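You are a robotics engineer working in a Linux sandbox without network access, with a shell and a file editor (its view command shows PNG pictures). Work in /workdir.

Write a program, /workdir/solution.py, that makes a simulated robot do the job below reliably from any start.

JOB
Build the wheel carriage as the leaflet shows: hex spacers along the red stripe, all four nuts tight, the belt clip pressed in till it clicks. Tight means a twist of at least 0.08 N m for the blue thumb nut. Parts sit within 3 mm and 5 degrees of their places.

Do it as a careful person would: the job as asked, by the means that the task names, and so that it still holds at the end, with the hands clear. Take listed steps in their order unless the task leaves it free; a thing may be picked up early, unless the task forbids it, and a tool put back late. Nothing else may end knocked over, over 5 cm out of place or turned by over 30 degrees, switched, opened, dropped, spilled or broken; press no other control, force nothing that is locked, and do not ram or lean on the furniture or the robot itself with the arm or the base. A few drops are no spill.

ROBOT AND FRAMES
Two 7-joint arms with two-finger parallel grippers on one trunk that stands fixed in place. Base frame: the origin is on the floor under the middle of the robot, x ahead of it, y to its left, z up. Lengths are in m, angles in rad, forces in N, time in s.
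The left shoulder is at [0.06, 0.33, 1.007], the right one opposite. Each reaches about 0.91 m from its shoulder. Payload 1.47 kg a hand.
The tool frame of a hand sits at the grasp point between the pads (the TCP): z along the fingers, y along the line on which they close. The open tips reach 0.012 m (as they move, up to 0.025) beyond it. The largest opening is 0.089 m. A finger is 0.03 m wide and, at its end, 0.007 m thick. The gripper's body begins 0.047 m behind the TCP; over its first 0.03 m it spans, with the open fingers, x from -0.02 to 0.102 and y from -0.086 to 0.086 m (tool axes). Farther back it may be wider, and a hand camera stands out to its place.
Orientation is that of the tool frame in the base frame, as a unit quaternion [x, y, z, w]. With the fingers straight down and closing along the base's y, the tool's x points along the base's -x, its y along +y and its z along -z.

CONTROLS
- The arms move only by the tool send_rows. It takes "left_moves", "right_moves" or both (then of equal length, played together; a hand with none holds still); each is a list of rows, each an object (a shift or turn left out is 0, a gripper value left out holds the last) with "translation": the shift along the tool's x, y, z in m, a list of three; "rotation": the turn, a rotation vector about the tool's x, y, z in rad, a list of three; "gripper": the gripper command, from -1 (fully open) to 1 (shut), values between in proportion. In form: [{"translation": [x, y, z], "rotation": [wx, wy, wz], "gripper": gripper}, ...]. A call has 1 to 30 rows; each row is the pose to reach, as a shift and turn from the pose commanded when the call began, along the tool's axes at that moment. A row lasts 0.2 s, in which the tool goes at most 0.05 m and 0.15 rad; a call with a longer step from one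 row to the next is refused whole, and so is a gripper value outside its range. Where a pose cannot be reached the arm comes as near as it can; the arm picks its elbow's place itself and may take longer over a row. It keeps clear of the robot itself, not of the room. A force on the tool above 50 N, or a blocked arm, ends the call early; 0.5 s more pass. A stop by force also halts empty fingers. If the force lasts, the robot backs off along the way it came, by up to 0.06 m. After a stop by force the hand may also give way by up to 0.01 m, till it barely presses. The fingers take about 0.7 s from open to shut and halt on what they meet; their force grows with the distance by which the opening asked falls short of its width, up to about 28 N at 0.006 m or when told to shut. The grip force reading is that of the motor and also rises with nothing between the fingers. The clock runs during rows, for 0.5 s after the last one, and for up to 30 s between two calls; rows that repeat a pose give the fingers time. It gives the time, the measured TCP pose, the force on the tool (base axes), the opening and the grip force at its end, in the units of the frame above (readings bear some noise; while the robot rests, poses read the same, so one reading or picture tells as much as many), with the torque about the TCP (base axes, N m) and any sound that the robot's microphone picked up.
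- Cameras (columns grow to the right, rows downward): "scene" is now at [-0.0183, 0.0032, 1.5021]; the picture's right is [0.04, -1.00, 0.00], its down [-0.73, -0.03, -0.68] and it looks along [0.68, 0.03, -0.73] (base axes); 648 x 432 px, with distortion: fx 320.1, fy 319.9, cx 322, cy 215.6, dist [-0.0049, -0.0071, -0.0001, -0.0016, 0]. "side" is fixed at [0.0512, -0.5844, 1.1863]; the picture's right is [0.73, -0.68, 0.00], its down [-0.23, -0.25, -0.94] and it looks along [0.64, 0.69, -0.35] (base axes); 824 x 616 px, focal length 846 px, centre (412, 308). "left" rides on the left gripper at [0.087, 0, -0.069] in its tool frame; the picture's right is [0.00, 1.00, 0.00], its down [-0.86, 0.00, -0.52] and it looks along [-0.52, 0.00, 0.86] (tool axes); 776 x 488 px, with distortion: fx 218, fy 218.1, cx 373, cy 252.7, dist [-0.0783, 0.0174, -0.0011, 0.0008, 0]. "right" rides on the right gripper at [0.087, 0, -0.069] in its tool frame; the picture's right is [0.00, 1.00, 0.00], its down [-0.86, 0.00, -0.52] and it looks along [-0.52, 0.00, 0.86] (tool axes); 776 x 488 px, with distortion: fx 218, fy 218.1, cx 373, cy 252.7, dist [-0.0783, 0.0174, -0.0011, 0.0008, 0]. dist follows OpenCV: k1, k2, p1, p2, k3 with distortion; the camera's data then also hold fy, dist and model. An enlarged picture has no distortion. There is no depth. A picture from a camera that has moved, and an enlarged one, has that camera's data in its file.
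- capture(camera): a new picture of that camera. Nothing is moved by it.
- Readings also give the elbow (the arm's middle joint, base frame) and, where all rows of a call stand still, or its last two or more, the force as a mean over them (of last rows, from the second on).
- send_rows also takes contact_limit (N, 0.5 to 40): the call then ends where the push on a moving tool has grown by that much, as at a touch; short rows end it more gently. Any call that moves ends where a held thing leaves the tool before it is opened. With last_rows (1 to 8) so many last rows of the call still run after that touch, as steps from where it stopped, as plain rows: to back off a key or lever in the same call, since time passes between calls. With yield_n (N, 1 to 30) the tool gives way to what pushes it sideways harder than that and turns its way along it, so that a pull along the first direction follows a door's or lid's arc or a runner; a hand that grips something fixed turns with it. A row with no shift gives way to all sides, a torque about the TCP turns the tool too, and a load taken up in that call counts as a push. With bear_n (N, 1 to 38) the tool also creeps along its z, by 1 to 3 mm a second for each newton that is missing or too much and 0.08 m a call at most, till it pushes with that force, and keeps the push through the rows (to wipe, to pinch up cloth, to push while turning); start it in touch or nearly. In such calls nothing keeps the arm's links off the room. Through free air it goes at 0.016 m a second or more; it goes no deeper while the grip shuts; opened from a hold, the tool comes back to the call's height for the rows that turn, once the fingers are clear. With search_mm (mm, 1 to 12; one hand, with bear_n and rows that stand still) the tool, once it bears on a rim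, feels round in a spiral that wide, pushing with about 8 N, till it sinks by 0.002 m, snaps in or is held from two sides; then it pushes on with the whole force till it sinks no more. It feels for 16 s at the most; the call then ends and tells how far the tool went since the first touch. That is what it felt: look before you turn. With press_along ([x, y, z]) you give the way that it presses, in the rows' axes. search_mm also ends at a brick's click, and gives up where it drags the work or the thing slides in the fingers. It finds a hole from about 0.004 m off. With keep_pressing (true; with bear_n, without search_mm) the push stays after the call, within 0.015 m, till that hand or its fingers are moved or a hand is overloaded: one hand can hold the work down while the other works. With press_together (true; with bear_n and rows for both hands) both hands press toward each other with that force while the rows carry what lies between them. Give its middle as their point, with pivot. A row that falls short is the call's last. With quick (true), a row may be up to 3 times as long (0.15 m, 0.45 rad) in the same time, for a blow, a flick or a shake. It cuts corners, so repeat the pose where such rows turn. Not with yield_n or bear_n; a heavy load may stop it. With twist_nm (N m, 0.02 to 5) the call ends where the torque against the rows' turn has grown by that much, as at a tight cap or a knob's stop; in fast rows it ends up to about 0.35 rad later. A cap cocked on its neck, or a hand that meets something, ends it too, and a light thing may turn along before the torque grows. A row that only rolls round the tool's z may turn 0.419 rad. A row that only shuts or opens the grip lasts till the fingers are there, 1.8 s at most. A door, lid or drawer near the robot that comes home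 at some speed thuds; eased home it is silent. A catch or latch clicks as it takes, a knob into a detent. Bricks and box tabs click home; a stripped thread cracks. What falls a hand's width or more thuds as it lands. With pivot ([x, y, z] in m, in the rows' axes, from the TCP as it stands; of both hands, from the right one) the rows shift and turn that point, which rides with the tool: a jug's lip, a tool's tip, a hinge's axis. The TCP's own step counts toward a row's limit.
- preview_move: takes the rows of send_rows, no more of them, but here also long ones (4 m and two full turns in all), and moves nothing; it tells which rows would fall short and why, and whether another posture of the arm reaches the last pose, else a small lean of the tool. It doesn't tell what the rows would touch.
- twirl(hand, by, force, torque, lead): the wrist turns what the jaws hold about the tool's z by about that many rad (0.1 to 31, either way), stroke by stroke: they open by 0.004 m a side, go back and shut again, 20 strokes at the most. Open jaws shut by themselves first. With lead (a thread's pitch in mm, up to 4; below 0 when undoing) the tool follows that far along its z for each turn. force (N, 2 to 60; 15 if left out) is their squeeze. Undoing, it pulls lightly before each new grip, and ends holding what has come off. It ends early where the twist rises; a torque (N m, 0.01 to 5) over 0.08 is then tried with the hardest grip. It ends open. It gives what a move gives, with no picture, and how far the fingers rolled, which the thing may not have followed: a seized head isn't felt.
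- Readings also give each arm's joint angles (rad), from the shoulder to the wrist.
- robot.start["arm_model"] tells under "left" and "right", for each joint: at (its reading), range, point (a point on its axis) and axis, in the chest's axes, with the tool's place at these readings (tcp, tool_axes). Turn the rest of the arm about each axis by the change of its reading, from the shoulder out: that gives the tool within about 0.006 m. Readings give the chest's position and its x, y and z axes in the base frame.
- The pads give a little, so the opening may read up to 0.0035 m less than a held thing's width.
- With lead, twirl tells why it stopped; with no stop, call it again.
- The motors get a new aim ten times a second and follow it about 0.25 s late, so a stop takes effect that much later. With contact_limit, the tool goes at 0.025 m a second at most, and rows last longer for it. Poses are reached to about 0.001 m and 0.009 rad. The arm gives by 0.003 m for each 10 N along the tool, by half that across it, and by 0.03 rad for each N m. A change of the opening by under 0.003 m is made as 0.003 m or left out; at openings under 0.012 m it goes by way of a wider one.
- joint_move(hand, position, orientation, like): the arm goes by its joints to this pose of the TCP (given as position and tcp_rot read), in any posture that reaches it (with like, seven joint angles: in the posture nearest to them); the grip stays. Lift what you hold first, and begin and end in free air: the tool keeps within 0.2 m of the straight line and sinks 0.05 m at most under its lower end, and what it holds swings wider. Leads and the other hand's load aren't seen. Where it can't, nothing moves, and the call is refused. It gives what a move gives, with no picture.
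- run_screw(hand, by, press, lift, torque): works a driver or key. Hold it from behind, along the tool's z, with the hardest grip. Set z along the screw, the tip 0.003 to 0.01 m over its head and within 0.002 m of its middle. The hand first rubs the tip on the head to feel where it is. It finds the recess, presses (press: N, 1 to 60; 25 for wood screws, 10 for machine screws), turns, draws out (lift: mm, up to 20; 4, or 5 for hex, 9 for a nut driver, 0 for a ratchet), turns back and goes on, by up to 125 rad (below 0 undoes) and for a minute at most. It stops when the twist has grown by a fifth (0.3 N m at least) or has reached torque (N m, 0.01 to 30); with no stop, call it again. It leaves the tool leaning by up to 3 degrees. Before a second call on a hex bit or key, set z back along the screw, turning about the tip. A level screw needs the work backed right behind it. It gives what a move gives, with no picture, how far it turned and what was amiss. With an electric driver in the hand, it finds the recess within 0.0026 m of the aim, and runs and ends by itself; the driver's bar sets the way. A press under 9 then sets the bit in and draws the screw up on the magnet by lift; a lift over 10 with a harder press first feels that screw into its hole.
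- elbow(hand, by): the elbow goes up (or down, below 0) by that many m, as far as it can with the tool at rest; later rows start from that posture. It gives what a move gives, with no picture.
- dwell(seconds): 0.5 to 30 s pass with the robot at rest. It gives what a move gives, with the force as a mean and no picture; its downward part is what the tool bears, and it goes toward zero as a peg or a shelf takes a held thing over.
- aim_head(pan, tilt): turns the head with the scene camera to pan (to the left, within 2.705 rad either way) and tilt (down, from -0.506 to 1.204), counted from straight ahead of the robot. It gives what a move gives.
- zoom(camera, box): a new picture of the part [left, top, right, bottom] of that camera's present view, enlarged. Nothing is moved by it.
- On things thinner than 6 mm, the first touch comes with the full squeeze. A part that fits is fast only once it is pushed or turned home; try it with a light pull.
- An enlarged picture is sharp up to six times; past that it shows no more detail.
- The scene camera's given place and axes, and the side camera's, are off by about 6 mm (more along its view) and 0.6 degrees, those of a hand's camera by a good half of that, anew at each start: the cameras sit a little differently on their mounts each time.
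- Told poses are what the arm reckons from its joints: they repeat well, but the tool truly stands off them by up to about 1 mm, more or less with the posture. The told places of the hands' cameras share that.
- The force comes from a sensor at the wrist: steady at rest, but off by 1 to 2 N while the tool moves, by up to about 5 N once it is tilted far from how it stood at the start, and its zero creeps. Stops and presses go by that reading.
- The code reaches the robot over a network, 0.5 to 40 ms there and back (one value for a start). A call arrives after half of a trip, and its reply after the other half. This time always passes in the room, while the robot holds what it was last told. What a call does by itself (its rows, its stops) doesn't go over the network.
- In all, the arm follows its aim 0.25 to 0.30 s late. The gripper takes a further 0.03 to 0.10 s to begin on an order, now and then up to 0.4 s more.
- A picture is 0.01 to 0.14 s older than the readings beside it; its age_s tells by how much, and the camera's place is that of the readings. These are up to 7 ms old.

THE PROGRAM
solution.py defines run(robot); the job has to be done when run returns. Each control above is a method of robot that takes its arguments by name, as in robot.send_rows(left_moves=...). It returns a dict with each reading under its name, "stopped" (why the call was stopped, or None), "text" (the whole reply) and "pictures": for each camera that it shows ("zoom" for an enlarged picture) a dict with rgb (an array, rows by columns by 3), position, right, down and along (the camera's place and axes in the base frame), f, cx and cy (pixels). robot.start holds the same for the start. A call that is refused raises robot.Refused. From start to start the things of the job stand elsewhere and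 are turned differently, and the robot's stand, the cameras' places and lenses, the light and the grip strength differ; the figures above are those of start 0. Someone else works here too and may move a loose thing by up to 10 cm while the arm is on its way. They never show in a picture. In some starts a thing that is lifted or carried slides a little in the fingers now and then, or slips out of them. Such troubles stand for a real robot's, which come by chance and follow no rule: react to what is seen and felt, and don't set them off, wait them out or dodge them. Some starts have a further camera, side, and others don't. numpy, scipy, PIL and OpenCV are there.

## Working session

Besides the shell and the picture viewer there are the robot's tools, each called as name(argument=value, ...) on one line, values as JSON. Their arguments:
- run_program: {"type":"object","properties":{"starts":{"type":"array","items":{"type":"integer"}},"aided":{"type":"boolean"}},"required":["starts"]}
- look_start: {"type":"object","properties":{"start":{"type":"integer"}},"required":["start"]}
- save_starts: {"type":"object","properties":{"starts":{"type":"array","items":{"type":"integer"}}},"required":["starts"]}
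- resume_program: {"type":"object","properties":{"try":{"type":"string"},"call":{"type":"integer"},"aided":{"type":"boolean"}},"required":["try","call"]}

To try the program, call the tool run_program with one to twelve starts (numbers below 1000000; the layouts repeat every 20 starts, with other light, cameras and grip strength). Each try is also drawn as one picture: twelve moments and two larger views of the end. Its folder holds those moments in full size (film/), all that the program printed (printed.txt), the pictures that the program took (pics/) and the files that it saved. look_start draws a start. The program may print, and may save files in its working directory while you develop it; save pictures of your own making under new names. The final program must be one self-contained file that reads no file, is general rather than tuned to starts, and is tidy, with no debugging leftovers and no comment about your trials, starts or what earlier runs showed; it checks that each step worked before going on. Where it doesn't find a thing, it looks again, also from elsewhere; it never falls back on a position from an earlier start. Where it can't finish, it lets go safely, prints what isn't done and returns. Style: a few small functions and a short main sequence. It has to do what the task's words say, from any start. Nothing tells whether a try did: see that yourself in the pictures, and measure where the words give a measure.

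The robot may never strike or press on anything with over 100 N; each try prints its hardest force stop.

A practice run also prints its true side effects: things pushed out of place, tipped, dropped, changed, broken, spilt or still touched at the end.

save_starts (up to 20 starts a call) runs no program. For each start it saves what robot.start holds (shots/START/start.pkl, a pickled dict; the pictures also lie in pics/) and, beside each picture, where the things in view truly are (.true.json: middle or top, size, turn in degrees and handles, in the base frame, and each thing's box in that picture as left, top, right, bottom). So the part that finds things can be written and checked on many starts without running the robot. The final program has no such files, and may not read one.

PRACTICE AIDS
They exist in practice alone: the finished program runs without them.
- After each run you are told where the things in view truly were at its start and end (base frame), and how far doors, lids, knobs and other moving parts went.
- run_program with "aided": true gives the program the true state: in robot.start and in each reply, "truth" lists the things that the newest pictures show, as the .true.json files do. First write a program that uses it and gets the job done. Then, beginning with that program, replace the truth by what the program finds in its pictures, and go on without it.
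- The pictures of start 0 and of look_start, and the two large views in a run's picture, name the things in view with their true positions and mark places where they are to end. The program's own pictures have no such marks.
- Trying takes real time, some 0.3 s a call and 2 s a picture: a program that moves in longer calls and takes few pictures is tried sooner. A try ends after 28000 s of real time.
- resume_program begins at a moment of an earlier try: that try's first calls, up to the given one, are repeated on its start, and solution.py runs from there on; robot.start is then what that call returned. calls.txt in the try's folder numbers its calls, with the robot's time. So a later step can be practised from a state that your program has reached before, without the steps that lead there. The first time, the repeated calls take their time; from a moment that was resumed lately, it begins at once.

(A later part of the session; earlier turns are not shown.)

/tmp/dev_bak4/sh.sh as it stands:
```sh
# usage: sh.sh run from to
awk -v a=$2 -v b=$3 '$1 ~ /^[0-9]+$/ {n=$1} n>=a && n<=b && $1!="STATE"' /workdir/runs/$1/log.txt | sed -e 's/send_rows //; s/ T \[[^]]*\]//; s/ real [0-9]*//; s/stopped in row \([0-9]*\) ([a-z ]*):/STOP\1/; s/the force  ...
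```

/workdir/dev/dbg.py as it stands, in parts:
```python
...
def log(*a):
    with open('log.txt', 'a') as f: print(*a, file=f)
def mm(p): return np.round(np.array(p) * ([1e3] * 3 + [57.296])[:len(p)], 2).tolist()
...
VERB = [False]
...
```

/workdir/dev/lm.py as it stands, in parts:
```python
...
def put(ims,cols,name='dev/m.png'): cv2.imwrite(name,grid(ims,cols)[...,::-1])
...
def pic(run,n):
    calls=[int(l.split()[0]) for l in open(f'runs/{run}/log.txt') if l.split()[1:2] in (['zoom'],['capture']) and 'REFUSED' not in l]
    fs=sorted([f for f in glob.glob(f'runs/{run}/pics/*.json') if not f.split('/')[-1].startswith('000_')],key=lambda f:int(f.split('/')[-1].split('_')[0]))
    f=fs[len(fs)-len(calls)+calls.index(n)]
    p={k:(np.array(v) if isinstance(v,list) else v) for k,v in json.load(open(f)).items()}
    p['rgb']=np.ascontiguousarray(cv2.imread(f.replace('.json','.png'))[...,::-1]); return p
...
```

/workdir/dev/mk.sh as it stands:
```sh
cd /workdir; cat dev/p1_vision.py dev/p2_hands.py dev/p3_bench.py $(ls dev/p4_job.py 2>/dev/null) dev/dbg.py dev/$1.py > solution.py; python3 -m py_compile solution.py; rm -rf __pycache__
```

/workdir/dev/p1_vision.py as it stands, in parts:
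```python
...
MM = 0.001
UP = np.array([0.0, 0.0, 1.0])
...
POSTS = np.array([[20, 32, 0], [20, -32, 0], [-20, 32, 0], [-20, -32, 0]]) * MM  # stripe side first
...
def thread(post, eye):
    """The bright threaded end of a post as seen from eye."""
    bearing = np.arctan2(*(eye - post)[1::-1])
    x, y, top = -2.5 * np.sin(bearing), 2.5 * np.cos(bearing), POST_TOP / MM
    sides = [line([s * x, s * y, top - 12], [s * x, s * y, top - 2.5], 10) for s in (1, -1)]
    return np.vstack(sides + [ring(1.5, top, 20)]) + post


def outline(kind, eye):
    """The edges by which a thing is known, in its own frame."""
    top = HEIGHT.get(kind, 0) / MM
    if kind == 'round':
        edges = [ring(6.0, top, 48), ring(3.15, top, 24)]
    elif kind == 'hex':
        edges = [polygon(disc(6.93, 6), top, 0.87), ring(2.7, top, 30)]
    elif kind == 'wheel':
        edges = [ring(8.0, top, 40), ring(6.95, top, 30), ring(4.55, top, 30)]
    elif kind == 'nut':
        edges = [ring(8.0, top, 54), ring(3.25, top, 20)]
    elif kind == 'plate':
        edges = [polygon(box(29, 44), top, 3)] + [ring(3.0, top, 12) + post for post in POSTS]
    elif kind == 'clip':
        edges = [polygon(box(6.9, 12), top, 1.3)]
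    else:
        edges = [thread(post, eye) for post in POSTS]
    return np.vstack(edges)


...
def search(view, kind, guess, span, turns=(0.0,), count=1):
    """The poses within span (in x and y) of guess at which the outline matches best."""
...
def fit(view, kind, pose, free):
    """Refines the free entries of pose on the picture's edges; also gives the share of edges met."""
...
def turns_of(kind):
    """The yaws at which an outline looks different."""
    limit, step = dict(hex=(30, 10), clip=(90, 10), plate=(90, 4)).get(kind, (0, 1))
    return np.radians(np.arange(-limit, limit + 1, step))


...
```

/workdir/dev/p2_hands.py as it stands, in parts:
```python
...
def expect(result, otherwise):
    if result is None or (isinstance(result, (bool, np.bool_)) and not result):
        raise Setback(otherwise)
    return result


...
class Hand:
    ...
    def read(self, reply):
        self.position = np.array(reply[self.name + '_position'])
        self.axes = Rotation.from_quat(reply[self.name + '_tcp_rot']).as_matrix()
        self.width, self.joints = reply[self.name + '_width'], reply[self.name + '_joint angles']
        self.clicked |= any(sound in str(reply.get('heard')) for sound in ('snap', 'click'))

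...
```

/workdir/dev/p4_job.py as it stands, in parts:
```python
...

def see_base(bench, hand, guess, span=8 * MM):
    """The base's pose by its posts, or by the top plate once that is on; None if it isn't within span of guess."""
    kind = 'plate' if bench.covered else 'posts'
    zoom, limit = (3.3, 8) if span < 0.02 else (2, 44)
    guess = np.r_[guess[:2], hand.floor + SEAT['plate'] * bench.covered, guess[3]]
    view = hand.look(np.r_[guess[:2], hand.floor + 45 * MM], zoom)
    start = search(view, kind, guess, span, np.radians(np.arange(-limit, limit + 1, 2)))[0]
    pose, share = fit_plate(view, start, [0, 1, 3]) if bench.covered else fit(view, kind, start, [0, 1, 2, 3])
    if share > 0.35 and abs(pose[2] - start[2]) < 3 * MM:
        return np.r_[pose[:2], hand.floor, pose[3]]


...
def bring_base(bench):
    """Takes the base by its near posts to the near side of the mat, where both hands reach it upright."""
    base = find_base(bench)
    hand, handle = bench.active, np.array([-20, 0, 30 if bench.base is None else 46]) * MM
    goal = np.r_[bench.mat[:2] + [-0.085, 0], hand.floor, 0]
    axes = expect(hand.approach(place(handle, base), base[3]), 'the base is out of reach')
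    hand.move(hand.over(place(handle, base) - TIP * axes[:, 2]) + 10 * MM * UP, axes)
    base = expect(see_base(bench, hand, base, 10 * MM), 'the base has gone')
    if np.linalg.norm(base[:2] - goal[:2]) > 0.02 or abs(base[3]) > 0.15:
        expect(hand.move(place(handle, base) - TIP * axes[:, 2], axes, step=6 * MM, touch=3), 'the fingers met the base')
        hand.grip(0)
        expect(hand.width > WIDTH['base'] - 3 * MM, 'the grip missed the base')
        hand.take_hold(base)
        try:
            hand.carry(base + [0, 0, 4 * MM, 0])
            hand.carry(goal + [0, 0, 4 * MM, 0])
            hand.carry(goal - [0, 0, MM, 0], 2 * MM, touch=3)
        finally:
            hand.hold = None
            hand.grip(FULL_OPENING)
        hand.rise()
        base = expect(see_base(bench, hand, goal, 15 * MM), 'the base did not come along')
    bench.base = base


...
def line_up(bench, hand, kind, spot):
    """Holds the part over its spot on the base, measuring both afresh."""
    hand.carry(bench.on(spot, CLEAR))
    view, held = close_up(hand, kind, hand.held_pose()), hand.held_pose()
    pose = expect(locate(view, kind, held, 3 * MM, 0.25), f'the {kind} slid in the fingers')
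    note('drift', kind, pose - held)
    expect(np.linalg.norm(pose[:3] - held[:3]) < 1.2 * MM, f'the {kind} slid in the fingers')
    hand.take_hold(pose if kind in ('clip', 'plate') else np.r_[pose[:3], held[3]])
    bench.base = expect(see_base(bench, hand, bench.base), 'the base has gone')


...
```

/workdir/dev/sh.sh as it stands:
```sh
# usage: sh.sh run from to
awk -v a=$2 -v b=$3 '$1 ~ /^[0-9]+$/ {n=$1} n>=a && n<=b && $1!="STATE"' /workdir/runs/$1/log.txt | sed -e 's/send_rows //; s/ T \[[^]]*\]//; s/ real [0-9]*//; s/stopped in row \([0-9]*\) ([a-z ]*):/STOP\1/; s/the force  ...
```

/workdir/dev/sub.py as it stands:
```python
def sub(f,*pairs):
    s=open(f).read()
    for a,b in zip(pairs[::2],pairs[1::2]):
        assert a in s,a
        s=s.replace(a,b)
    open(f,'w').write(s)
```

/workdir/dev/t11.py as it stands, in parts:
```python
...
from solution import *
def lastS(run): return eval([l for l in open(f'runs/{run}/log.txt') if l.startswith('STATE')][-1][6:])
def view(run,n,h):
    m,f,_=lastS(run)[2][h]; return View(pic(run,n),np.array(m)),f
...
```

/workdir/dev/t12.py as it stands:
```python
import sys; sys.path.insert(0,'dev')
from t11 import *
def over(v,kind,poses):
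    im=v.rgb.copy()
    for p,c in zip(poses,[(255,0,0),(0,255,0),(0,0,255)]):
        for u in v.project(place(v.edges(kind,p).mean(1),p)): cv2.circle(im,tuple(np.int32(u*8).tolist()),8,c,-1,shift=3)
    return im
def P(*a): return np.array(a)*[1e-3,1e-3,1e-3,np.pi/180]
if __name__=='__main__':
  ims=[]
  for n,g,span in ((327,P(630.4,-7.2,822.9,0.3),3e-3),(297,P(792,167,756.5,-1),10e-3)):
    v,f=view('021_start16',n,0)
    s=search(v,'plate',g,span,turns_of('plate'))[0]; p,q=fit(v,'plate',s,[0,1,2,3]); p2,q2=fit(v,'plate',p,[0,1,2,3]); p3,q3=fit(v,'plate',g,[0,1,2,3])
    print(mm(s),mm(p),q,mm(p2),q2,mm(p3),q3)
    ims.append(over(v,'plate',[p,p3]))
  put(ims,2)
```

View /workdir/dev/m.png

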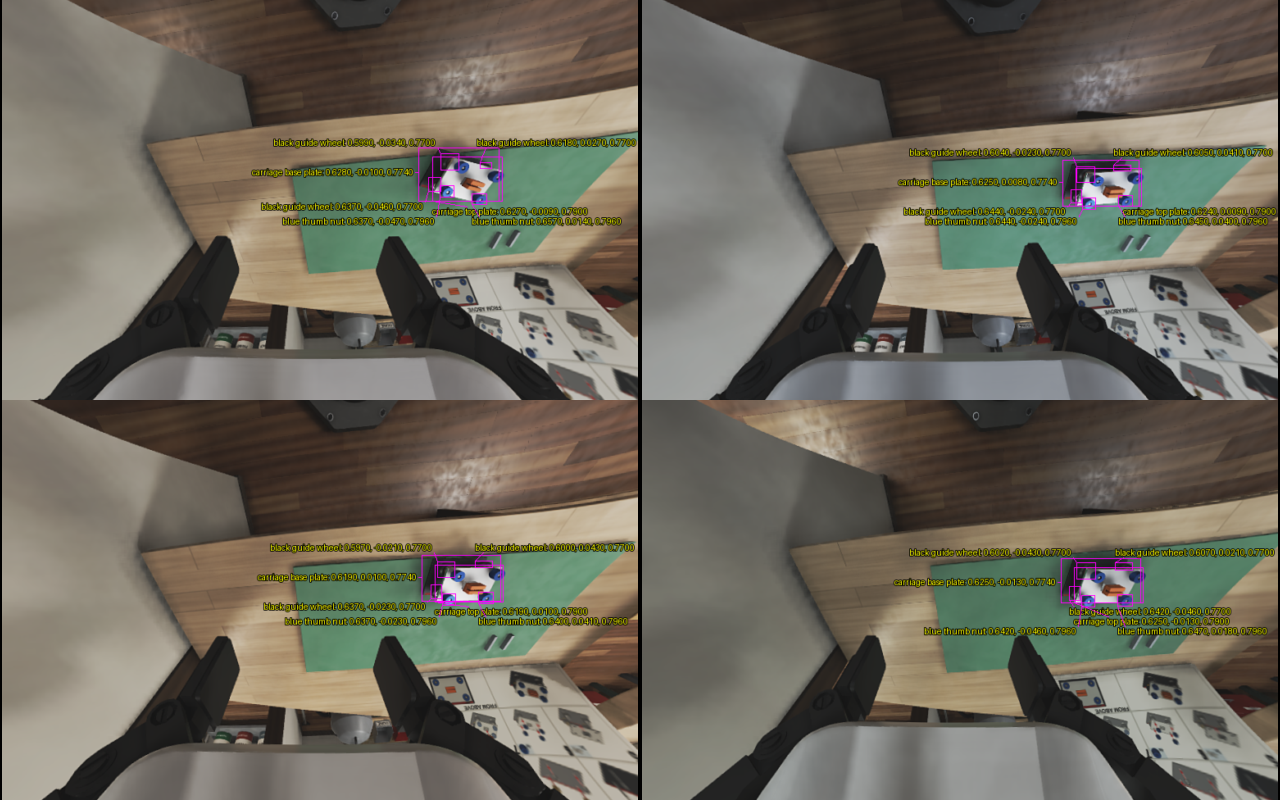

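```bash
cd /workdir; f() { sh dev/sh.sh 024_start$1 $2 $3 400 | sed -e 's/ el \[.*q7 [-0-9.]*//; s/ t [0-9.]*//; s/.press_along.: \[[^]]*\]//' | awk '/fit plate/{if($NF>b){b=$NF;l=$0};n=1;next} {if(n){print l;n=0;b=0} print}' | cut -c1-${4:-150}; }; f 17 270 275; echo; f 17 279 282; echo; f 17 420 433; echo; f 17 626 641; grep -h "search_mm" runs/024*/log.txt | sed -e 's/.* real [0-9]* //' | cut -c1-260
```

```text
270 left 6  p [651.6 -39.9 829.4] e [-0.5 -0.3 -0.1] F [0.0 0.2 0.0] w 12.0 28.0  
  NOTE aim hex [0.96 0.78 -0.0 -0.01]
271 left 15 {'cl': 4} p [650.6 -41.0 812.8] e [-0.6 -0.3 -0.1] F [0.0 0.1 -0.1] w 12.0 28.1 STOP9 F
  NOTE caught hex [-0.04 -0.32 10.9 -0.12]
272 left 3 {'bear_n': 4 'search_mm': 3 } p [647.9 -44.3 801.5] e [-0.3 -0.3 -0.2] F [1.5 -1.4 3.6] w 12.0 27.4  {'the left tool went since the first t
  NOTE end hex [-2.75 -3.67 -0.4 0.1]
273 left 1  p [647.8 -44.3 801.3] e [-0.5 -0.3 -0.1] F [0.0 0.2 0.0] w 19.2 0.1  
274 left 8  p [648.1 -42.3 845.9] e [-0.5 -0.3 -0.1] F [-0.1 0.2 -0.1] w 19.2 0.1  
275 zoom left 
    fit hex [650.13 -41.01 775.47 -7.04] share 0.23
  NOTE seated hex None
  NOTE SETBACK put_on the hex is not in its place

279 right 1  p [580.7 -258.6 973.7] e [-5.7 -0.2 0.4] F [0.3 0.5 0.0] w 88.8 0.0  
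280 left 5  p [630.6 -8.5 847.6] e [0.0 0.2 0.0] F [0.0 0.1 -0.1] w 88.8 0.0  
281 zoom left 
    fit posts [631.84 -9.8 748.35 -8.15] share 0.74
282 zoom left 
    fit hex [647.49 -44.5 775.47 -0.43] share 0.63
  NOTE seated hex [0.39 -0.18 0.0 7.72]
== 12 put_on ('round',)

420 zoom right 
    fit plate [632.84 -7.95 784.99 -7.91] share 0.56
421 right 5  p [618.4 26.4 830.3] e [-7.8 -0.3 -0.3] F [0.7 0.3 0.0] w 16.0 27.9  
  NOTE aim nut [0.42 -0.33 0.71 0.07]
422 right 8 {'cl': 4} p [618.0 26.6 820.9] e [-7.8 -0.3 -0.3] F [0.8 0.3 0.4] w 16.0 28.5 STOP8 F
  NOTE end nut [0.02 -0.13 1.31 0.07]
423 right 11  p [619.4 26.4 820.2] e [142.8 0.5 -0.0] F [1.5 1.1 2.5] w 16.0 27.6  
424 right 11  p [618.3 26.7 821.1] e [-7.5 -0.1 -0.3] F [0.6 0.3 -0.2] w 22.0 0.1  
425 right 1  p [618.1 26.7 821.0] e [-7.6 -0.1 -0.2] F [0.8 0.2 0.1] w 28.8 0.0  
426 right 6  p [618.3 26.5 848.0] e [-7.6 -0.1 -0.2] F [0.7 0.1 -0.1] w 28.8 0.1  
427 zoom right 
    fit nut [616.57 26.37 793.49 -7.91] share 0.27
  NOTE seated nut None
  NOTE SETBACK put_on the nut is not in its place
428 capture right 
429 capture scene 
430 left 1  p [580.5 242.0 974.6] e [5.7 -0.0 0.1] F [-0.3 0.1 0.1] w 88.4 0.0  
431 right 1  p [618.3 26.5 847.8] e [-7.6 -0.1 -0.2] F [0.6 0.2 -0.3] w 36.0 0.1  
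432 right 5  p [632.4 -8.1 847.8] e [-8.0 -0.1 -0.3] F [0.7 0.1 -0.1] w 88.8 0.1  
433 zoom right 

626 zoom right 
    fit clip [632.22 -8.95 822.1 -19.16] share 0.33
  NOTE drift clip [0.11 -0.08 0.0 -0.65]
627 zoom right 
    fit plate [631.35 -9.03 784.99 -18.0] share 0.47
628 right 6  p [633.4 -9.8 835.5] e [-18.1 -10.1 -0.2] F [1.1 -0.3 -0.6] w 24.0 27.9  
  NOTE aim clip [-0.22 -0.2 0.32 -0.13]
629 right 7 {'cl': 4} p [633.6 -9.5 832.0] e [-18.1 -10.1 -0.2] F [1.1 -0.5 -0.3] w 24.0 28.1 STOP5 F
  NOTE caught clip [-0.02 0.1 4.32 -0.13]
630 right 3 {'bear_n': 4 'search_mm': 3 } p [630.5 -10.1 827.6] e [-18.8 -10.2 -0.3] F [0.9 -2.6 2.5] w 24.0 28.0  {'the right tool went since the fir
  NOTE end clip [-3.11 -0.51 -0.08 -0.84]
631 right 1  p [630.4 -10.2 827.5] e [-19.1 -10.2 -0.2] F [0.9 -0.6 -0.9] w 31.2 0.0  
632 right 6  p [631.1 -8.7 847.7] e [-17.7 -10.2 -0.2] F [0.9 -0.7 -0.8] w 31.2 0.0  
633 zoom right 
    fit clip [628.16 -9.53 790.49 -17.23] share 0.38
  NOTE seated clip None
  NOTE SETBACK fit_clip the clip is not in its place
634 capture right 
635 capture scene 
636 left 1  p [579.8 242.5 973.7] e [-90.0 -0.2 0.0] F [-0.1 0.3 -0.1] w 88.8 0.0  
637 right 1  p [631.0 -8.8 847.5] e [-17.7 -10.2 -0.2] F [0.9 -0.6 -0.8] w 38.4 0.0  
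638 right 6  p [631.6 -9.0 847.7] e [-17.7 -0.1 0.0] F [0.7 -0.7 -0.8] w 88.8 0.2  
639 zoom right 
    fit plate [627.73 -9.22 784.99 -17.96] share 0.60
640 zoom right 
    fit clip [627.87 -9.1 790.49 -19.08] share 0.72
  NOTE seated clip [0.14 0.13 0.0 -1.12]
641 right 4  p [627.5 -9.3 847.8] e [-18.2 -0.1 -0.1] F [0.9 -0.3 -1.0] w 0.0 21.7  
 {'the left tool went since the first touch': [0.0015, -0.0002, -0.0002]}
 {'the left tool went since the first touch': [-0.003, -0.0031, -0.0003]}
 {'the right tool went since the first touch': [-0.0033, -0.0007, -0.0043]}
 {'the left tool went since the first touch': [0.0059, 0.0055, -0.0027]}
 {'the right tool went since the first touch': [-0.0023, 0.003, -0.003]}
 {'the left tool went since the first touch': [0.0026, 0.0033, -0.0005]}
 {'the right tool went since the first touch': [-0.0009, 0.0002, 0.0]}
```

```bash
cd /workdir; cat > dev/shares.py <<'E'
import sys,glob,collections,re
D=collections.defaultdict(list)
for f in sorted(sum([glob.glob(f'runs/{p}*/log.txt') for p in sys.argv[1:]],[])):
    L=[l.rstrip() for l in open(f) if not l.startswith('STATE')]; i=0; step=0
    while i<len(L):
        w=L[i].split()
        if w[0]=='==': step=int(w[1])
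        if w[1:2]==['zoom']:
            j=i+1; fits=[]
            while j<len(L) and L[j].split()[0]=='fit': fits.append((float(L[j].split()[-1]),L[j].split()[1])); j+=1
            if fits:
                q,k=max(fits); nxt=L[j].split() if j<len(L) else ['']*3; prev=L[i-1].split()
                if nxt[0]=='NOTE' and nxt[1] in('seated','drift','nut'): ctx=nxt[1]
                elif prev[1:2]==['drift']: ctx='base'+('-clip' if step==21 else '')
                elif prev[1:2]==['send_rows'] and prev[3]=='1': ctx='gripped'
                else: ctx='other'
                D[ctx,k].append((q,f.split('/')[1].replace('_start','_'),w[0]))
        i+=1
for k,v in sorted(D.items()):
    v.sort(); print(k,len(v),'med %.2f'%v[len(v)//2][0],' '.join('%.2f@%s:%s'%x for x in v[:4]))
E
python3 dev/shares.py 021_start13 021_start16 023 024
```

```text
('base', 'plate') 24 med 0.58 0.47@024_17:448 0.50@021_13:423 0.50@021_16:494 0.51@021_16:451
('base', 'posts') 87 med 0.67 0.25@024_17:334 0.38@024_17:358 0.39@021_16:403 0.42@021_13:340
('base-clip', 'plate') 5 med 0.52 0.47@024_17:627 0.51@024_18:603 0.52@024_19:574 0.53@024_20:564
('drift', 'clip') 5 med 0.55 0.33@024_17:626 0.43@024_18:602 0.55@023_13:202 0.59@024_19:573
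('drift', 'hex') 31 med 0.73 0.56@024_17:268 0.58@021_16:66 0.59@024_20:243 0.62@024_17:86
('drift', 'nut') 24 med 0.64 0.35@024_17:447 0.50@024_17:419 0.51@021_16:450 0.55@021_13:359
('drift', 'plate') 7 med 0.83 0.70@021_16:402 0.72@024_18:330 0.82@024_17:357 0.83@021_13:339
('drift', 'round') 25 med 0.60 0.42@021_16:104 0.44@024_17:124 0.50@024_17:105 0.50@024_17:295
('drift', 'wheel') 25 med 0.96 0.29@024_18:143 0.72@024_17:163 0.80@021_16:143 0.80@021_16:162
('gripped', 'clip') 5 med 0.52 0.40@024_20:560 0.47@024_17:623 0.52@024_18:599 0.60@023_13:199
('gripped', 'hex') 24 med 0.77 0.60@024_17:242 0.60@024_17:264 0.62@024_17:83 0.63@024_17:63
('gripped', 'nut') 24 med 0.68 0.50@021_16:447 0.51@024_17:374 0.53@021_13:356 0.54@024_17:444
('gripped', 'plate') 10 med 0.85 0.78@021_16:374 0.79@021_16:349 0.80@021_16:324 0.80@021_16:399
('gripped', 'round') 24 med 0.61 0.46@024_17:102 0.46@024_18:289 0.47@021_16:120 0.51@024_17:292
('gripped', 'wheel') 26 med 1.00 0.79@024_17:221 0.81@024_17:160 0.96@021_16:140 0.97@021_16:159
('nut', 'nut') 42 med 0.74 0.65@024_17:498 0.68@024_18:473 0.68@024_20:435 0.68@024_20:462
('other', 'clip') 11 med 0.93 0.34@024_19:562 0.91@023_13:192 0.91@024_20:555 0.93@023_13:194
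('other', 'hex') 69 med 1.00 0.45@021_16:231 0.45@024_20:231 0.46@024_18:261 0.47@021_16:210
('other', 'nut') 50 med 0.74 0.00@024_18:411 0.12@021_16:461 0.66@024_17:411 0.68@024_17:390
('other', 'plate') 35 med 0.60 0.14@021_13:329 0.18@021_16:327 0.18@021_16:352 0.22@021_16:377
('other', 'posts') 22 med 0.79 0.57@021_16:414 0.66@021_16:387 0.67@021_16:362 0.67@024_18:343
('other', 'round') 51 med 0.88 0.18@024_20:271 0.24@024_20:113 0.31@021_13:283 0.76@021_13:120
('other', 'wheel') 53 med 1.00 0.53@024_17:211 1.00@021_13:140 1.00@021_13:142 1.00@021_13:159
('seated', 'clip') 7 med 0.72 0.38@024_17:633 0.64@024_19:579 0.72@023_13:208 0.72@024_17:640
('seated', 'hex') 26 med 0.67 0.23@024_17:275 0.51@021_16:254 0.62@024_17:252 0.63@024_17:282
('seated', 'nut') 25 med 0.73 0.27@024_17:427 0.53@024_17:434 0.65@021_13:367 0.66@024_17:406
('seated', 'plate') 12 med 0.51 0.10@021_16:363 0.10@021_16:388 0.16@024_18:337 0.20@024_17:345
('seated', 'round') 24 med 0.76 0.57@024_17:321 0.60@024_17:301 0.62@024_17:130 0.62@024_19:138
('seated', 'wheel') 26 med 0.86 0.00@024_18:155 0.13@024_17:207 0.85@021_13:156 0.85@024_17:169
```

```bash
cd /workdir; f() { sh dev/sh.sh 024_start$1 $2 $3 400 | sed -e 's/ el \[.*q7 [-0-9.]*//; s/ t [0-9.]*//; s/.press_along.: \[[^]]*\]//' | awk '/fit plate/{if($NF>b){b=$NF;l=$0};n=1;next} {if(n){print l;n=0;b=0} print}' | cut -c1-${4:-150}; }; f 17 333 335 | grep -v "^33[0-9] left"; f 17 344 344; f 17 358 364 | grep "fit\|NOTE"; f 19 560 563 | grep "fit\|NOTE"; f 18 143 143; cat > /tmp/t.py <<'E'
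import sys; sys.path.insert(0,'dev')
from lm import *
ims=[]
for r,n in (('17',334),('17',358),('17',427),('17',447),('17',626),('19',562),('18',143),('20',271),('17',448)):
    im=cv2.resize(pic('024_start'+r,n)['rgb'],None,fx=.62,fy=.62,interpolation=cv2.INTER_AREA); cv2.putText(im,f'{r}:{n}',(5,20),0,0.6,(255,255,0),2); ims.append(im)
put(ims,3)
E
python3 /tmp/t.py
```

```text
333 zoom left 
    fit plate [631.89 -10.61 821.6 -6.82] share 0.89
  NOTE drift plate [-0.13 0.09 0.05 -0.09]
334 zoom left 
    fit posts [627.23 -7.08 747.58 -0.65] share 0.25
  NOTE SETBACK put_plate_on the base has gone
335 capture left 
344 zoom left 
    fit posts [631.0 -9.78 748.32 -8.03] share 0.78
    fit posts [630.89 -9.92 748.59 -8.01] share 0.38
  NOTE aim plate [-0.34 0.33 0.35 -0.25]
  NOTE end plate [0.46 -0.16 0.95 0.22]
    fit plate [631.44 -9.32 785.22 -7.89] share 0.71
  NOTE seated plate [0.55 0.6 0.76 0.12]
    fit clip [573.9 -22.2 747.97 -1.42] share 0.34
    fit clip [785.6 -168.31 747.97 -1.49] share 0.95
143 zoom right 
    fit wheel [646.37 32.9 823.0 -0.67] share 0.29
  NOTE drift wheel [3.35 -0.22 0.0 0.0]
  NOTE SETBACK put_on the wheel slid in the fingers
```

View /workdir/dev/m.png

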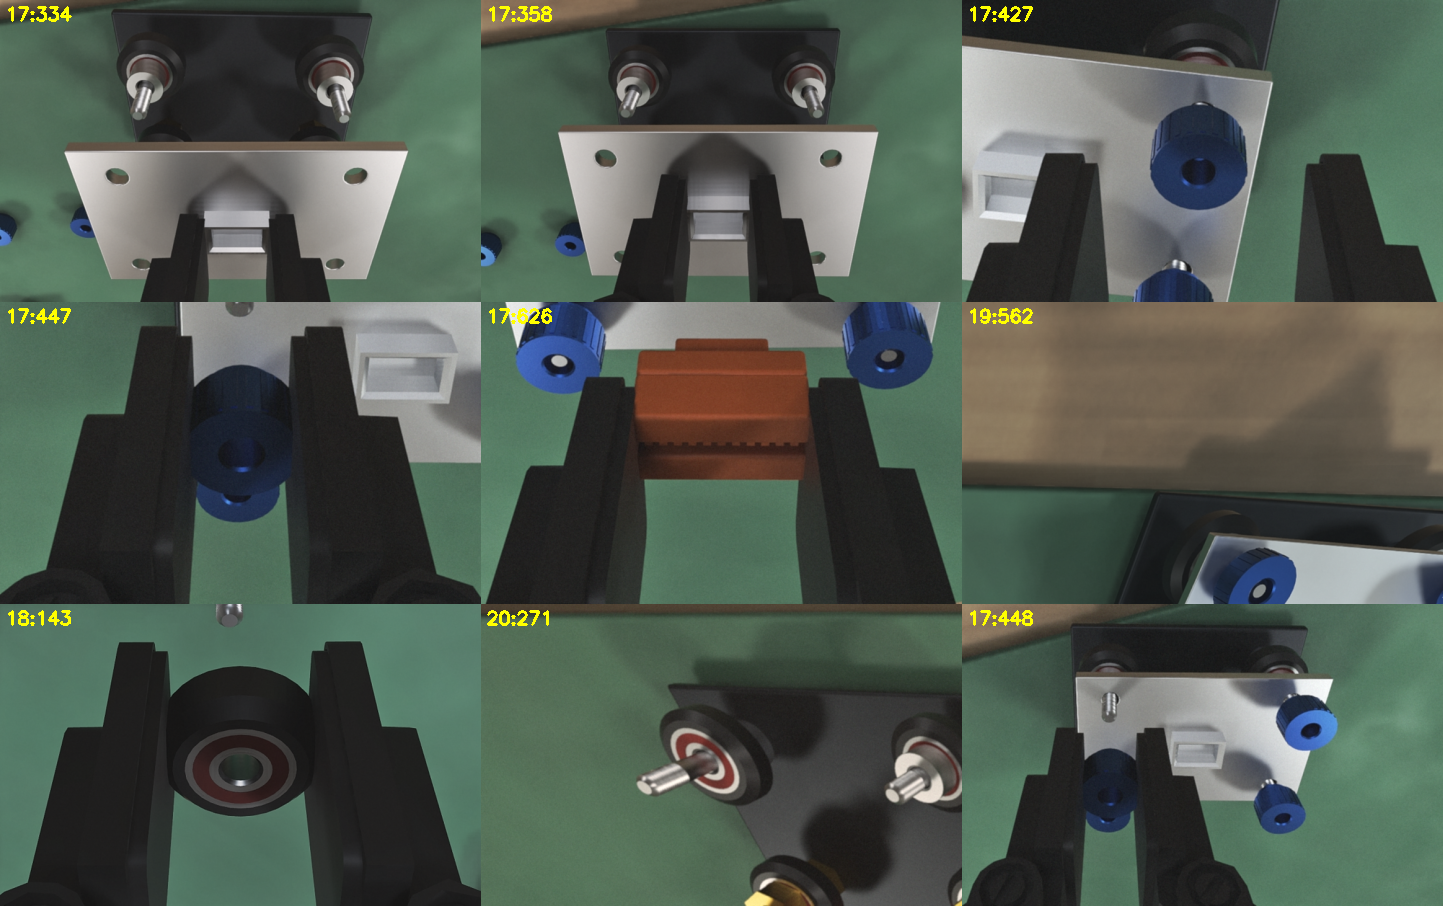

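```bash
cd /workdir; cat > /tmp/ed.py <<'E'
import sys; sys.path.insert(0,'dev')
from sub import sub
sub('dev/p1_vision.py',
'''        edges = [thread(post, eye) for post in POSTS]
''','''        edges = [thread(post, eye) for post in (POSTS[2:] if kind == 'near posts' else POSTS)]
''')
sub('dev/p4_job.py',
'''    kind = 'plate' if bench.covered else 'posts'
''','',
'''def see_base(bench, hand, guess, span=8 * MM):
    """The base's pose by its posts, or by the top plate once that is on; None if it isn't within span of guess."""
''','''def see_base(bench, hand, guess, span=10 * MM, posts='posts'):
    """The base's pose by its posts, or by the top plate once that is on; None if it isn't within span of guess."""
    kind = 'plate' if bench.covered else posts
''',
"(3.3, 8) if span","(3.3, 12) if span",
"expect(see_base(bench, hand, base, 10 * MM), 'the base has gone')","expect(see_base(bench, hand, base), 'the base has gone')",
"    bench.base = expect(see_base(bench, hand, bench.base), 'the base has gone')\n",
"    in_view = 'near posts' if kind == 'plate' else 'posts'\n    bench.base = expect(see_base(bench, hand, bench.base, posts=in_view), 'the base has gone')\n")
E
python3 /tmp/ed.py; sh dev/mk.sh full; cat > dev/t13.py <<'E'
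import sys; sys.path.insert(0,'dev')
from t12 import *
def stateat(run,n):
    S=None
    for l in open(f'runs/{run}/log.txt'):
        w=l.split()
        if w and w[0].isdigit() and int(w[0])>n: break
        if l.startswith('STATE'): S=eval(l[6:])
    return S
class H:
    def __init__(s,run,n,h): s.v,s.floor=view(run,n,h)
    def look(s,p,z): return s.v
class B: covered=False
if __name__=='__main__':
  for run,n in (('024_start17',334),('024_start17',358),('021_start16',403),('021_start13',340),('024_start18',331)):
    base=np.array(stateat(run,n)[1]); h=H(run,n,0); S.log=print; S.VERB[0]=True
    print(run,n,mm(base)); see_base(B,h,base,posts='near posts')
  S.VERB[0]=False; ims=[]
  for run,n,kind,g in (('024_start17',427,'nut',P(617.9,26.7,793.5,-7.9)),('024_start17',447,'nut',None),('024_start17',626,'clip',P(632.1,-8.9,822.1,-18.5))):
    v,f=view(run,n,1)
    if g is None:
        L=open(f'runs/{run}/log.txt').read().split(f'\n{n} zoom')[1].split('\n')[1]; g=P(*eval(L[L.find('['):L.find(']')+1]))
    s=search(v,kind,g,3e-3,turns_of(kind))[0]; free=[0,1,3] if kind=='clip' else [0,1]; ahead=np.cross(UP,v.axes[:,0])
    r=[fit(v,kind,s+np.r_[ahead*d*MM,0],free) for d in (0,-1.5,1.5)]+[fit(v,kind,g,free)]
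    print(n,mm(s-g),[(mm(p-g),round(q,2)) for p,q in r]); ims.append(over(v,kind,[r[0][0],max(r,key=lambda x:x[1])[0]])[:, 150:650])
  put(ims,3)
E
python3 dev/t13.py
```

```text
024_start17 334 [631.51, -9.49, 747.47, -7.12]
    fit near posts [626.89, -6.87, 747.81, -0.35] share 0.49
024_start17 358 [631.51, -9.49, 747.47, -7.12]
    fit near posts [630.9, -9.92, 748.59, -8.0] share 0.74
021_start16 403 [630.55, -7.02, 748.89, 0.79]
    fit near posts [630.55, -7.2, 748.59, 0.46] share 0.79
021_start13 340 [632.71, -13.37, 747.98, 1.08]
    fit near posts [633.25, -13.2, 747.94, 1.67] share 0.84
024_start18 331 [621.26, 0.69, 747.69, -0.31]
    fit near posts [621.19, 0.93, 747.88, -0.49] share 0.89
427 [-1.26, -0.42, 0.0, 0.0] [([-1.33, -0.34, 0.0, 0.0], np.float64(0.3)), ([0.27, -0.45, 0.0, 0.0], np.float64(0.15)), ([-2.9, -0.17, 0.0, 0.0], 0.0), ([-0.41, 0.26, 0.0, 0.0], np.float64(0.18))]
447 [-0.09, -0.09, 0.0, 0.0] [([-0.01, 0.02, 0.0, 0.0], np.float64(0.34)), ([1.1, -0.82, 0.0, 0.0], np.float64(0.15)), ([-1.25, 0.42, 0.0, 0.0], np.float64(0.16)), ([-0.0, -0.0, 0.0, 0.0], np.float64(0.36))]
626 [-0.09, 0.18, 0.0, 0.0] [([0.21, -0.02, 0.0, -0.72], np.float64(0.31)), ([1.64, -0.52, 0.0, -0.41], np.float64(0.16)), ([-1.43, 0.55, 0.0, -0.65], np.float64(0.21)), ([0.2, -0.02, 0.0, -0.68], np.float64(0.31))]
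```

View /workdir/dev/m.png

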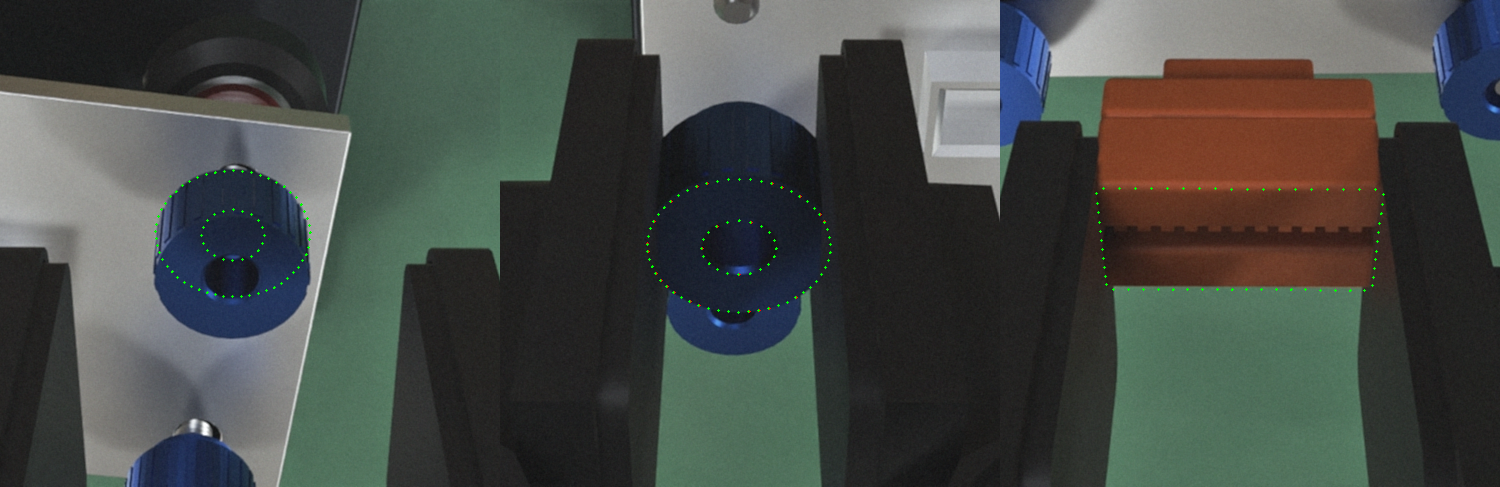

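```bash
cd /workdir; f() { sh dev/sh.sh 024_start$1 $2 $3 400 | sed -e 's/ el \[.*q7 [-0-9.]*//; s/ t [0-9.]*//; s/.press_along.: \[[^]]*\]//' | awk '/fit plate/{if($NF>b){b=$NF;l=$0};n=1;next} {if(n){print l;n=0;b=0} print}' | cut -c1-${4:-150}; }; f 17 433 434; f 17 448 448; grep "NOTE seated nut" runs/024*/log.txt | cut -c10-; cat > /tmp/t.py <<'E'
import sys; sys.path.insert(0,'dev')
from t13 import *
run='024_start17'; v,f=view(run,334,0); g=P(631,-9.8,748.3,-8)
r=search(v,'near posts',g,0.01,np.radians(np.arange(-12,13,2)),3); print([mm(x) for x in r]); p,q=fit(v,'near posts',g,[0,1,2,3]); print(mm(p),q)
a=over(v,'near posts',[P(626.89, -6.87, 747.81, -0.35),p])[:250,100:700]
b=pic(run,434)['rgb'][:,100:600]
put([cv2.resize(a,None,fx=1.6,fy=1.6),b],2)
E
python3 /tmp/t.py
```

```text
433 zoom right 
    fit plate [631.99 -10.33 784.99 -15.0] share 0.61
434 zoom right 
    fit nut [621.95 25.6 793.49 -15.0] share 0.53
  NOTE seated nut [1.0 -0.15 0.0 0.0]
== 18 put_on ('nut',)
448 zoom right 
start17/log.txt:  NOTE seated nut [0.71, 0.19, 0.0, 0.0]
start17/log.txt:  NOTE seated nut [1.9, -0.29, 0.0, 0.0]
start17/log.txt:  NOTE seated nut None
start17/log.txt:  NOTE seated nut [1.0, -0.15, 0.0, 0.0]
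start17/log.txt:  NOTE seated nut [0.13, 1.88, 0.0, 0.0]
start18/log.txt:  NOTE seated nut [0.78, 0.83, 0.0, 0.0]
start18/log.txt:  NOTE seated nut [0.36, 0.19, 0.0, 0.0]
start18/log.txt:  NOTE seated nut [0.01, 0.79, 0.0, 0.0]
start18/log.txt:  NOTE seated nut [0.74, 0.3, 0.0, 0.0]
start19/log.txt:  NOTE seated nut [0.11, -0.08, 0.0, 0.0]
start19/log.txt:  NOTE seated nut [-0.52, -0.92, 0.0, 0.0]
start19/log.txt:  NOTE seated nut [0.16, 0.16, 0.0, 0.0]
start19/log.txt:  NOTE seated nut [-0.2, -0.01, 0.0, 0.0]
start20/log.txt:  NOTE seated nut [0.7, 0.36, 0.0, 0.0]
start20/log.txt:  NOTE seated nut [0.68, -0.52, 0.0, 0.0]
start20/log.txt:  NOTE seated nut [-0.15, 0.37, 0.0, 0.0]
start20/log.txt:  NOTE seated nut [-0.0, -0.46, 0.0, 0.0]
[[630.79, -9.8, 748.3, -8.0], [623.18, -12.13, 748.3, -20.0], [624.24, -2.4, 748.3, 4.0]]
[630.77, -9.73, 748.16, -8.04] 0.75
```

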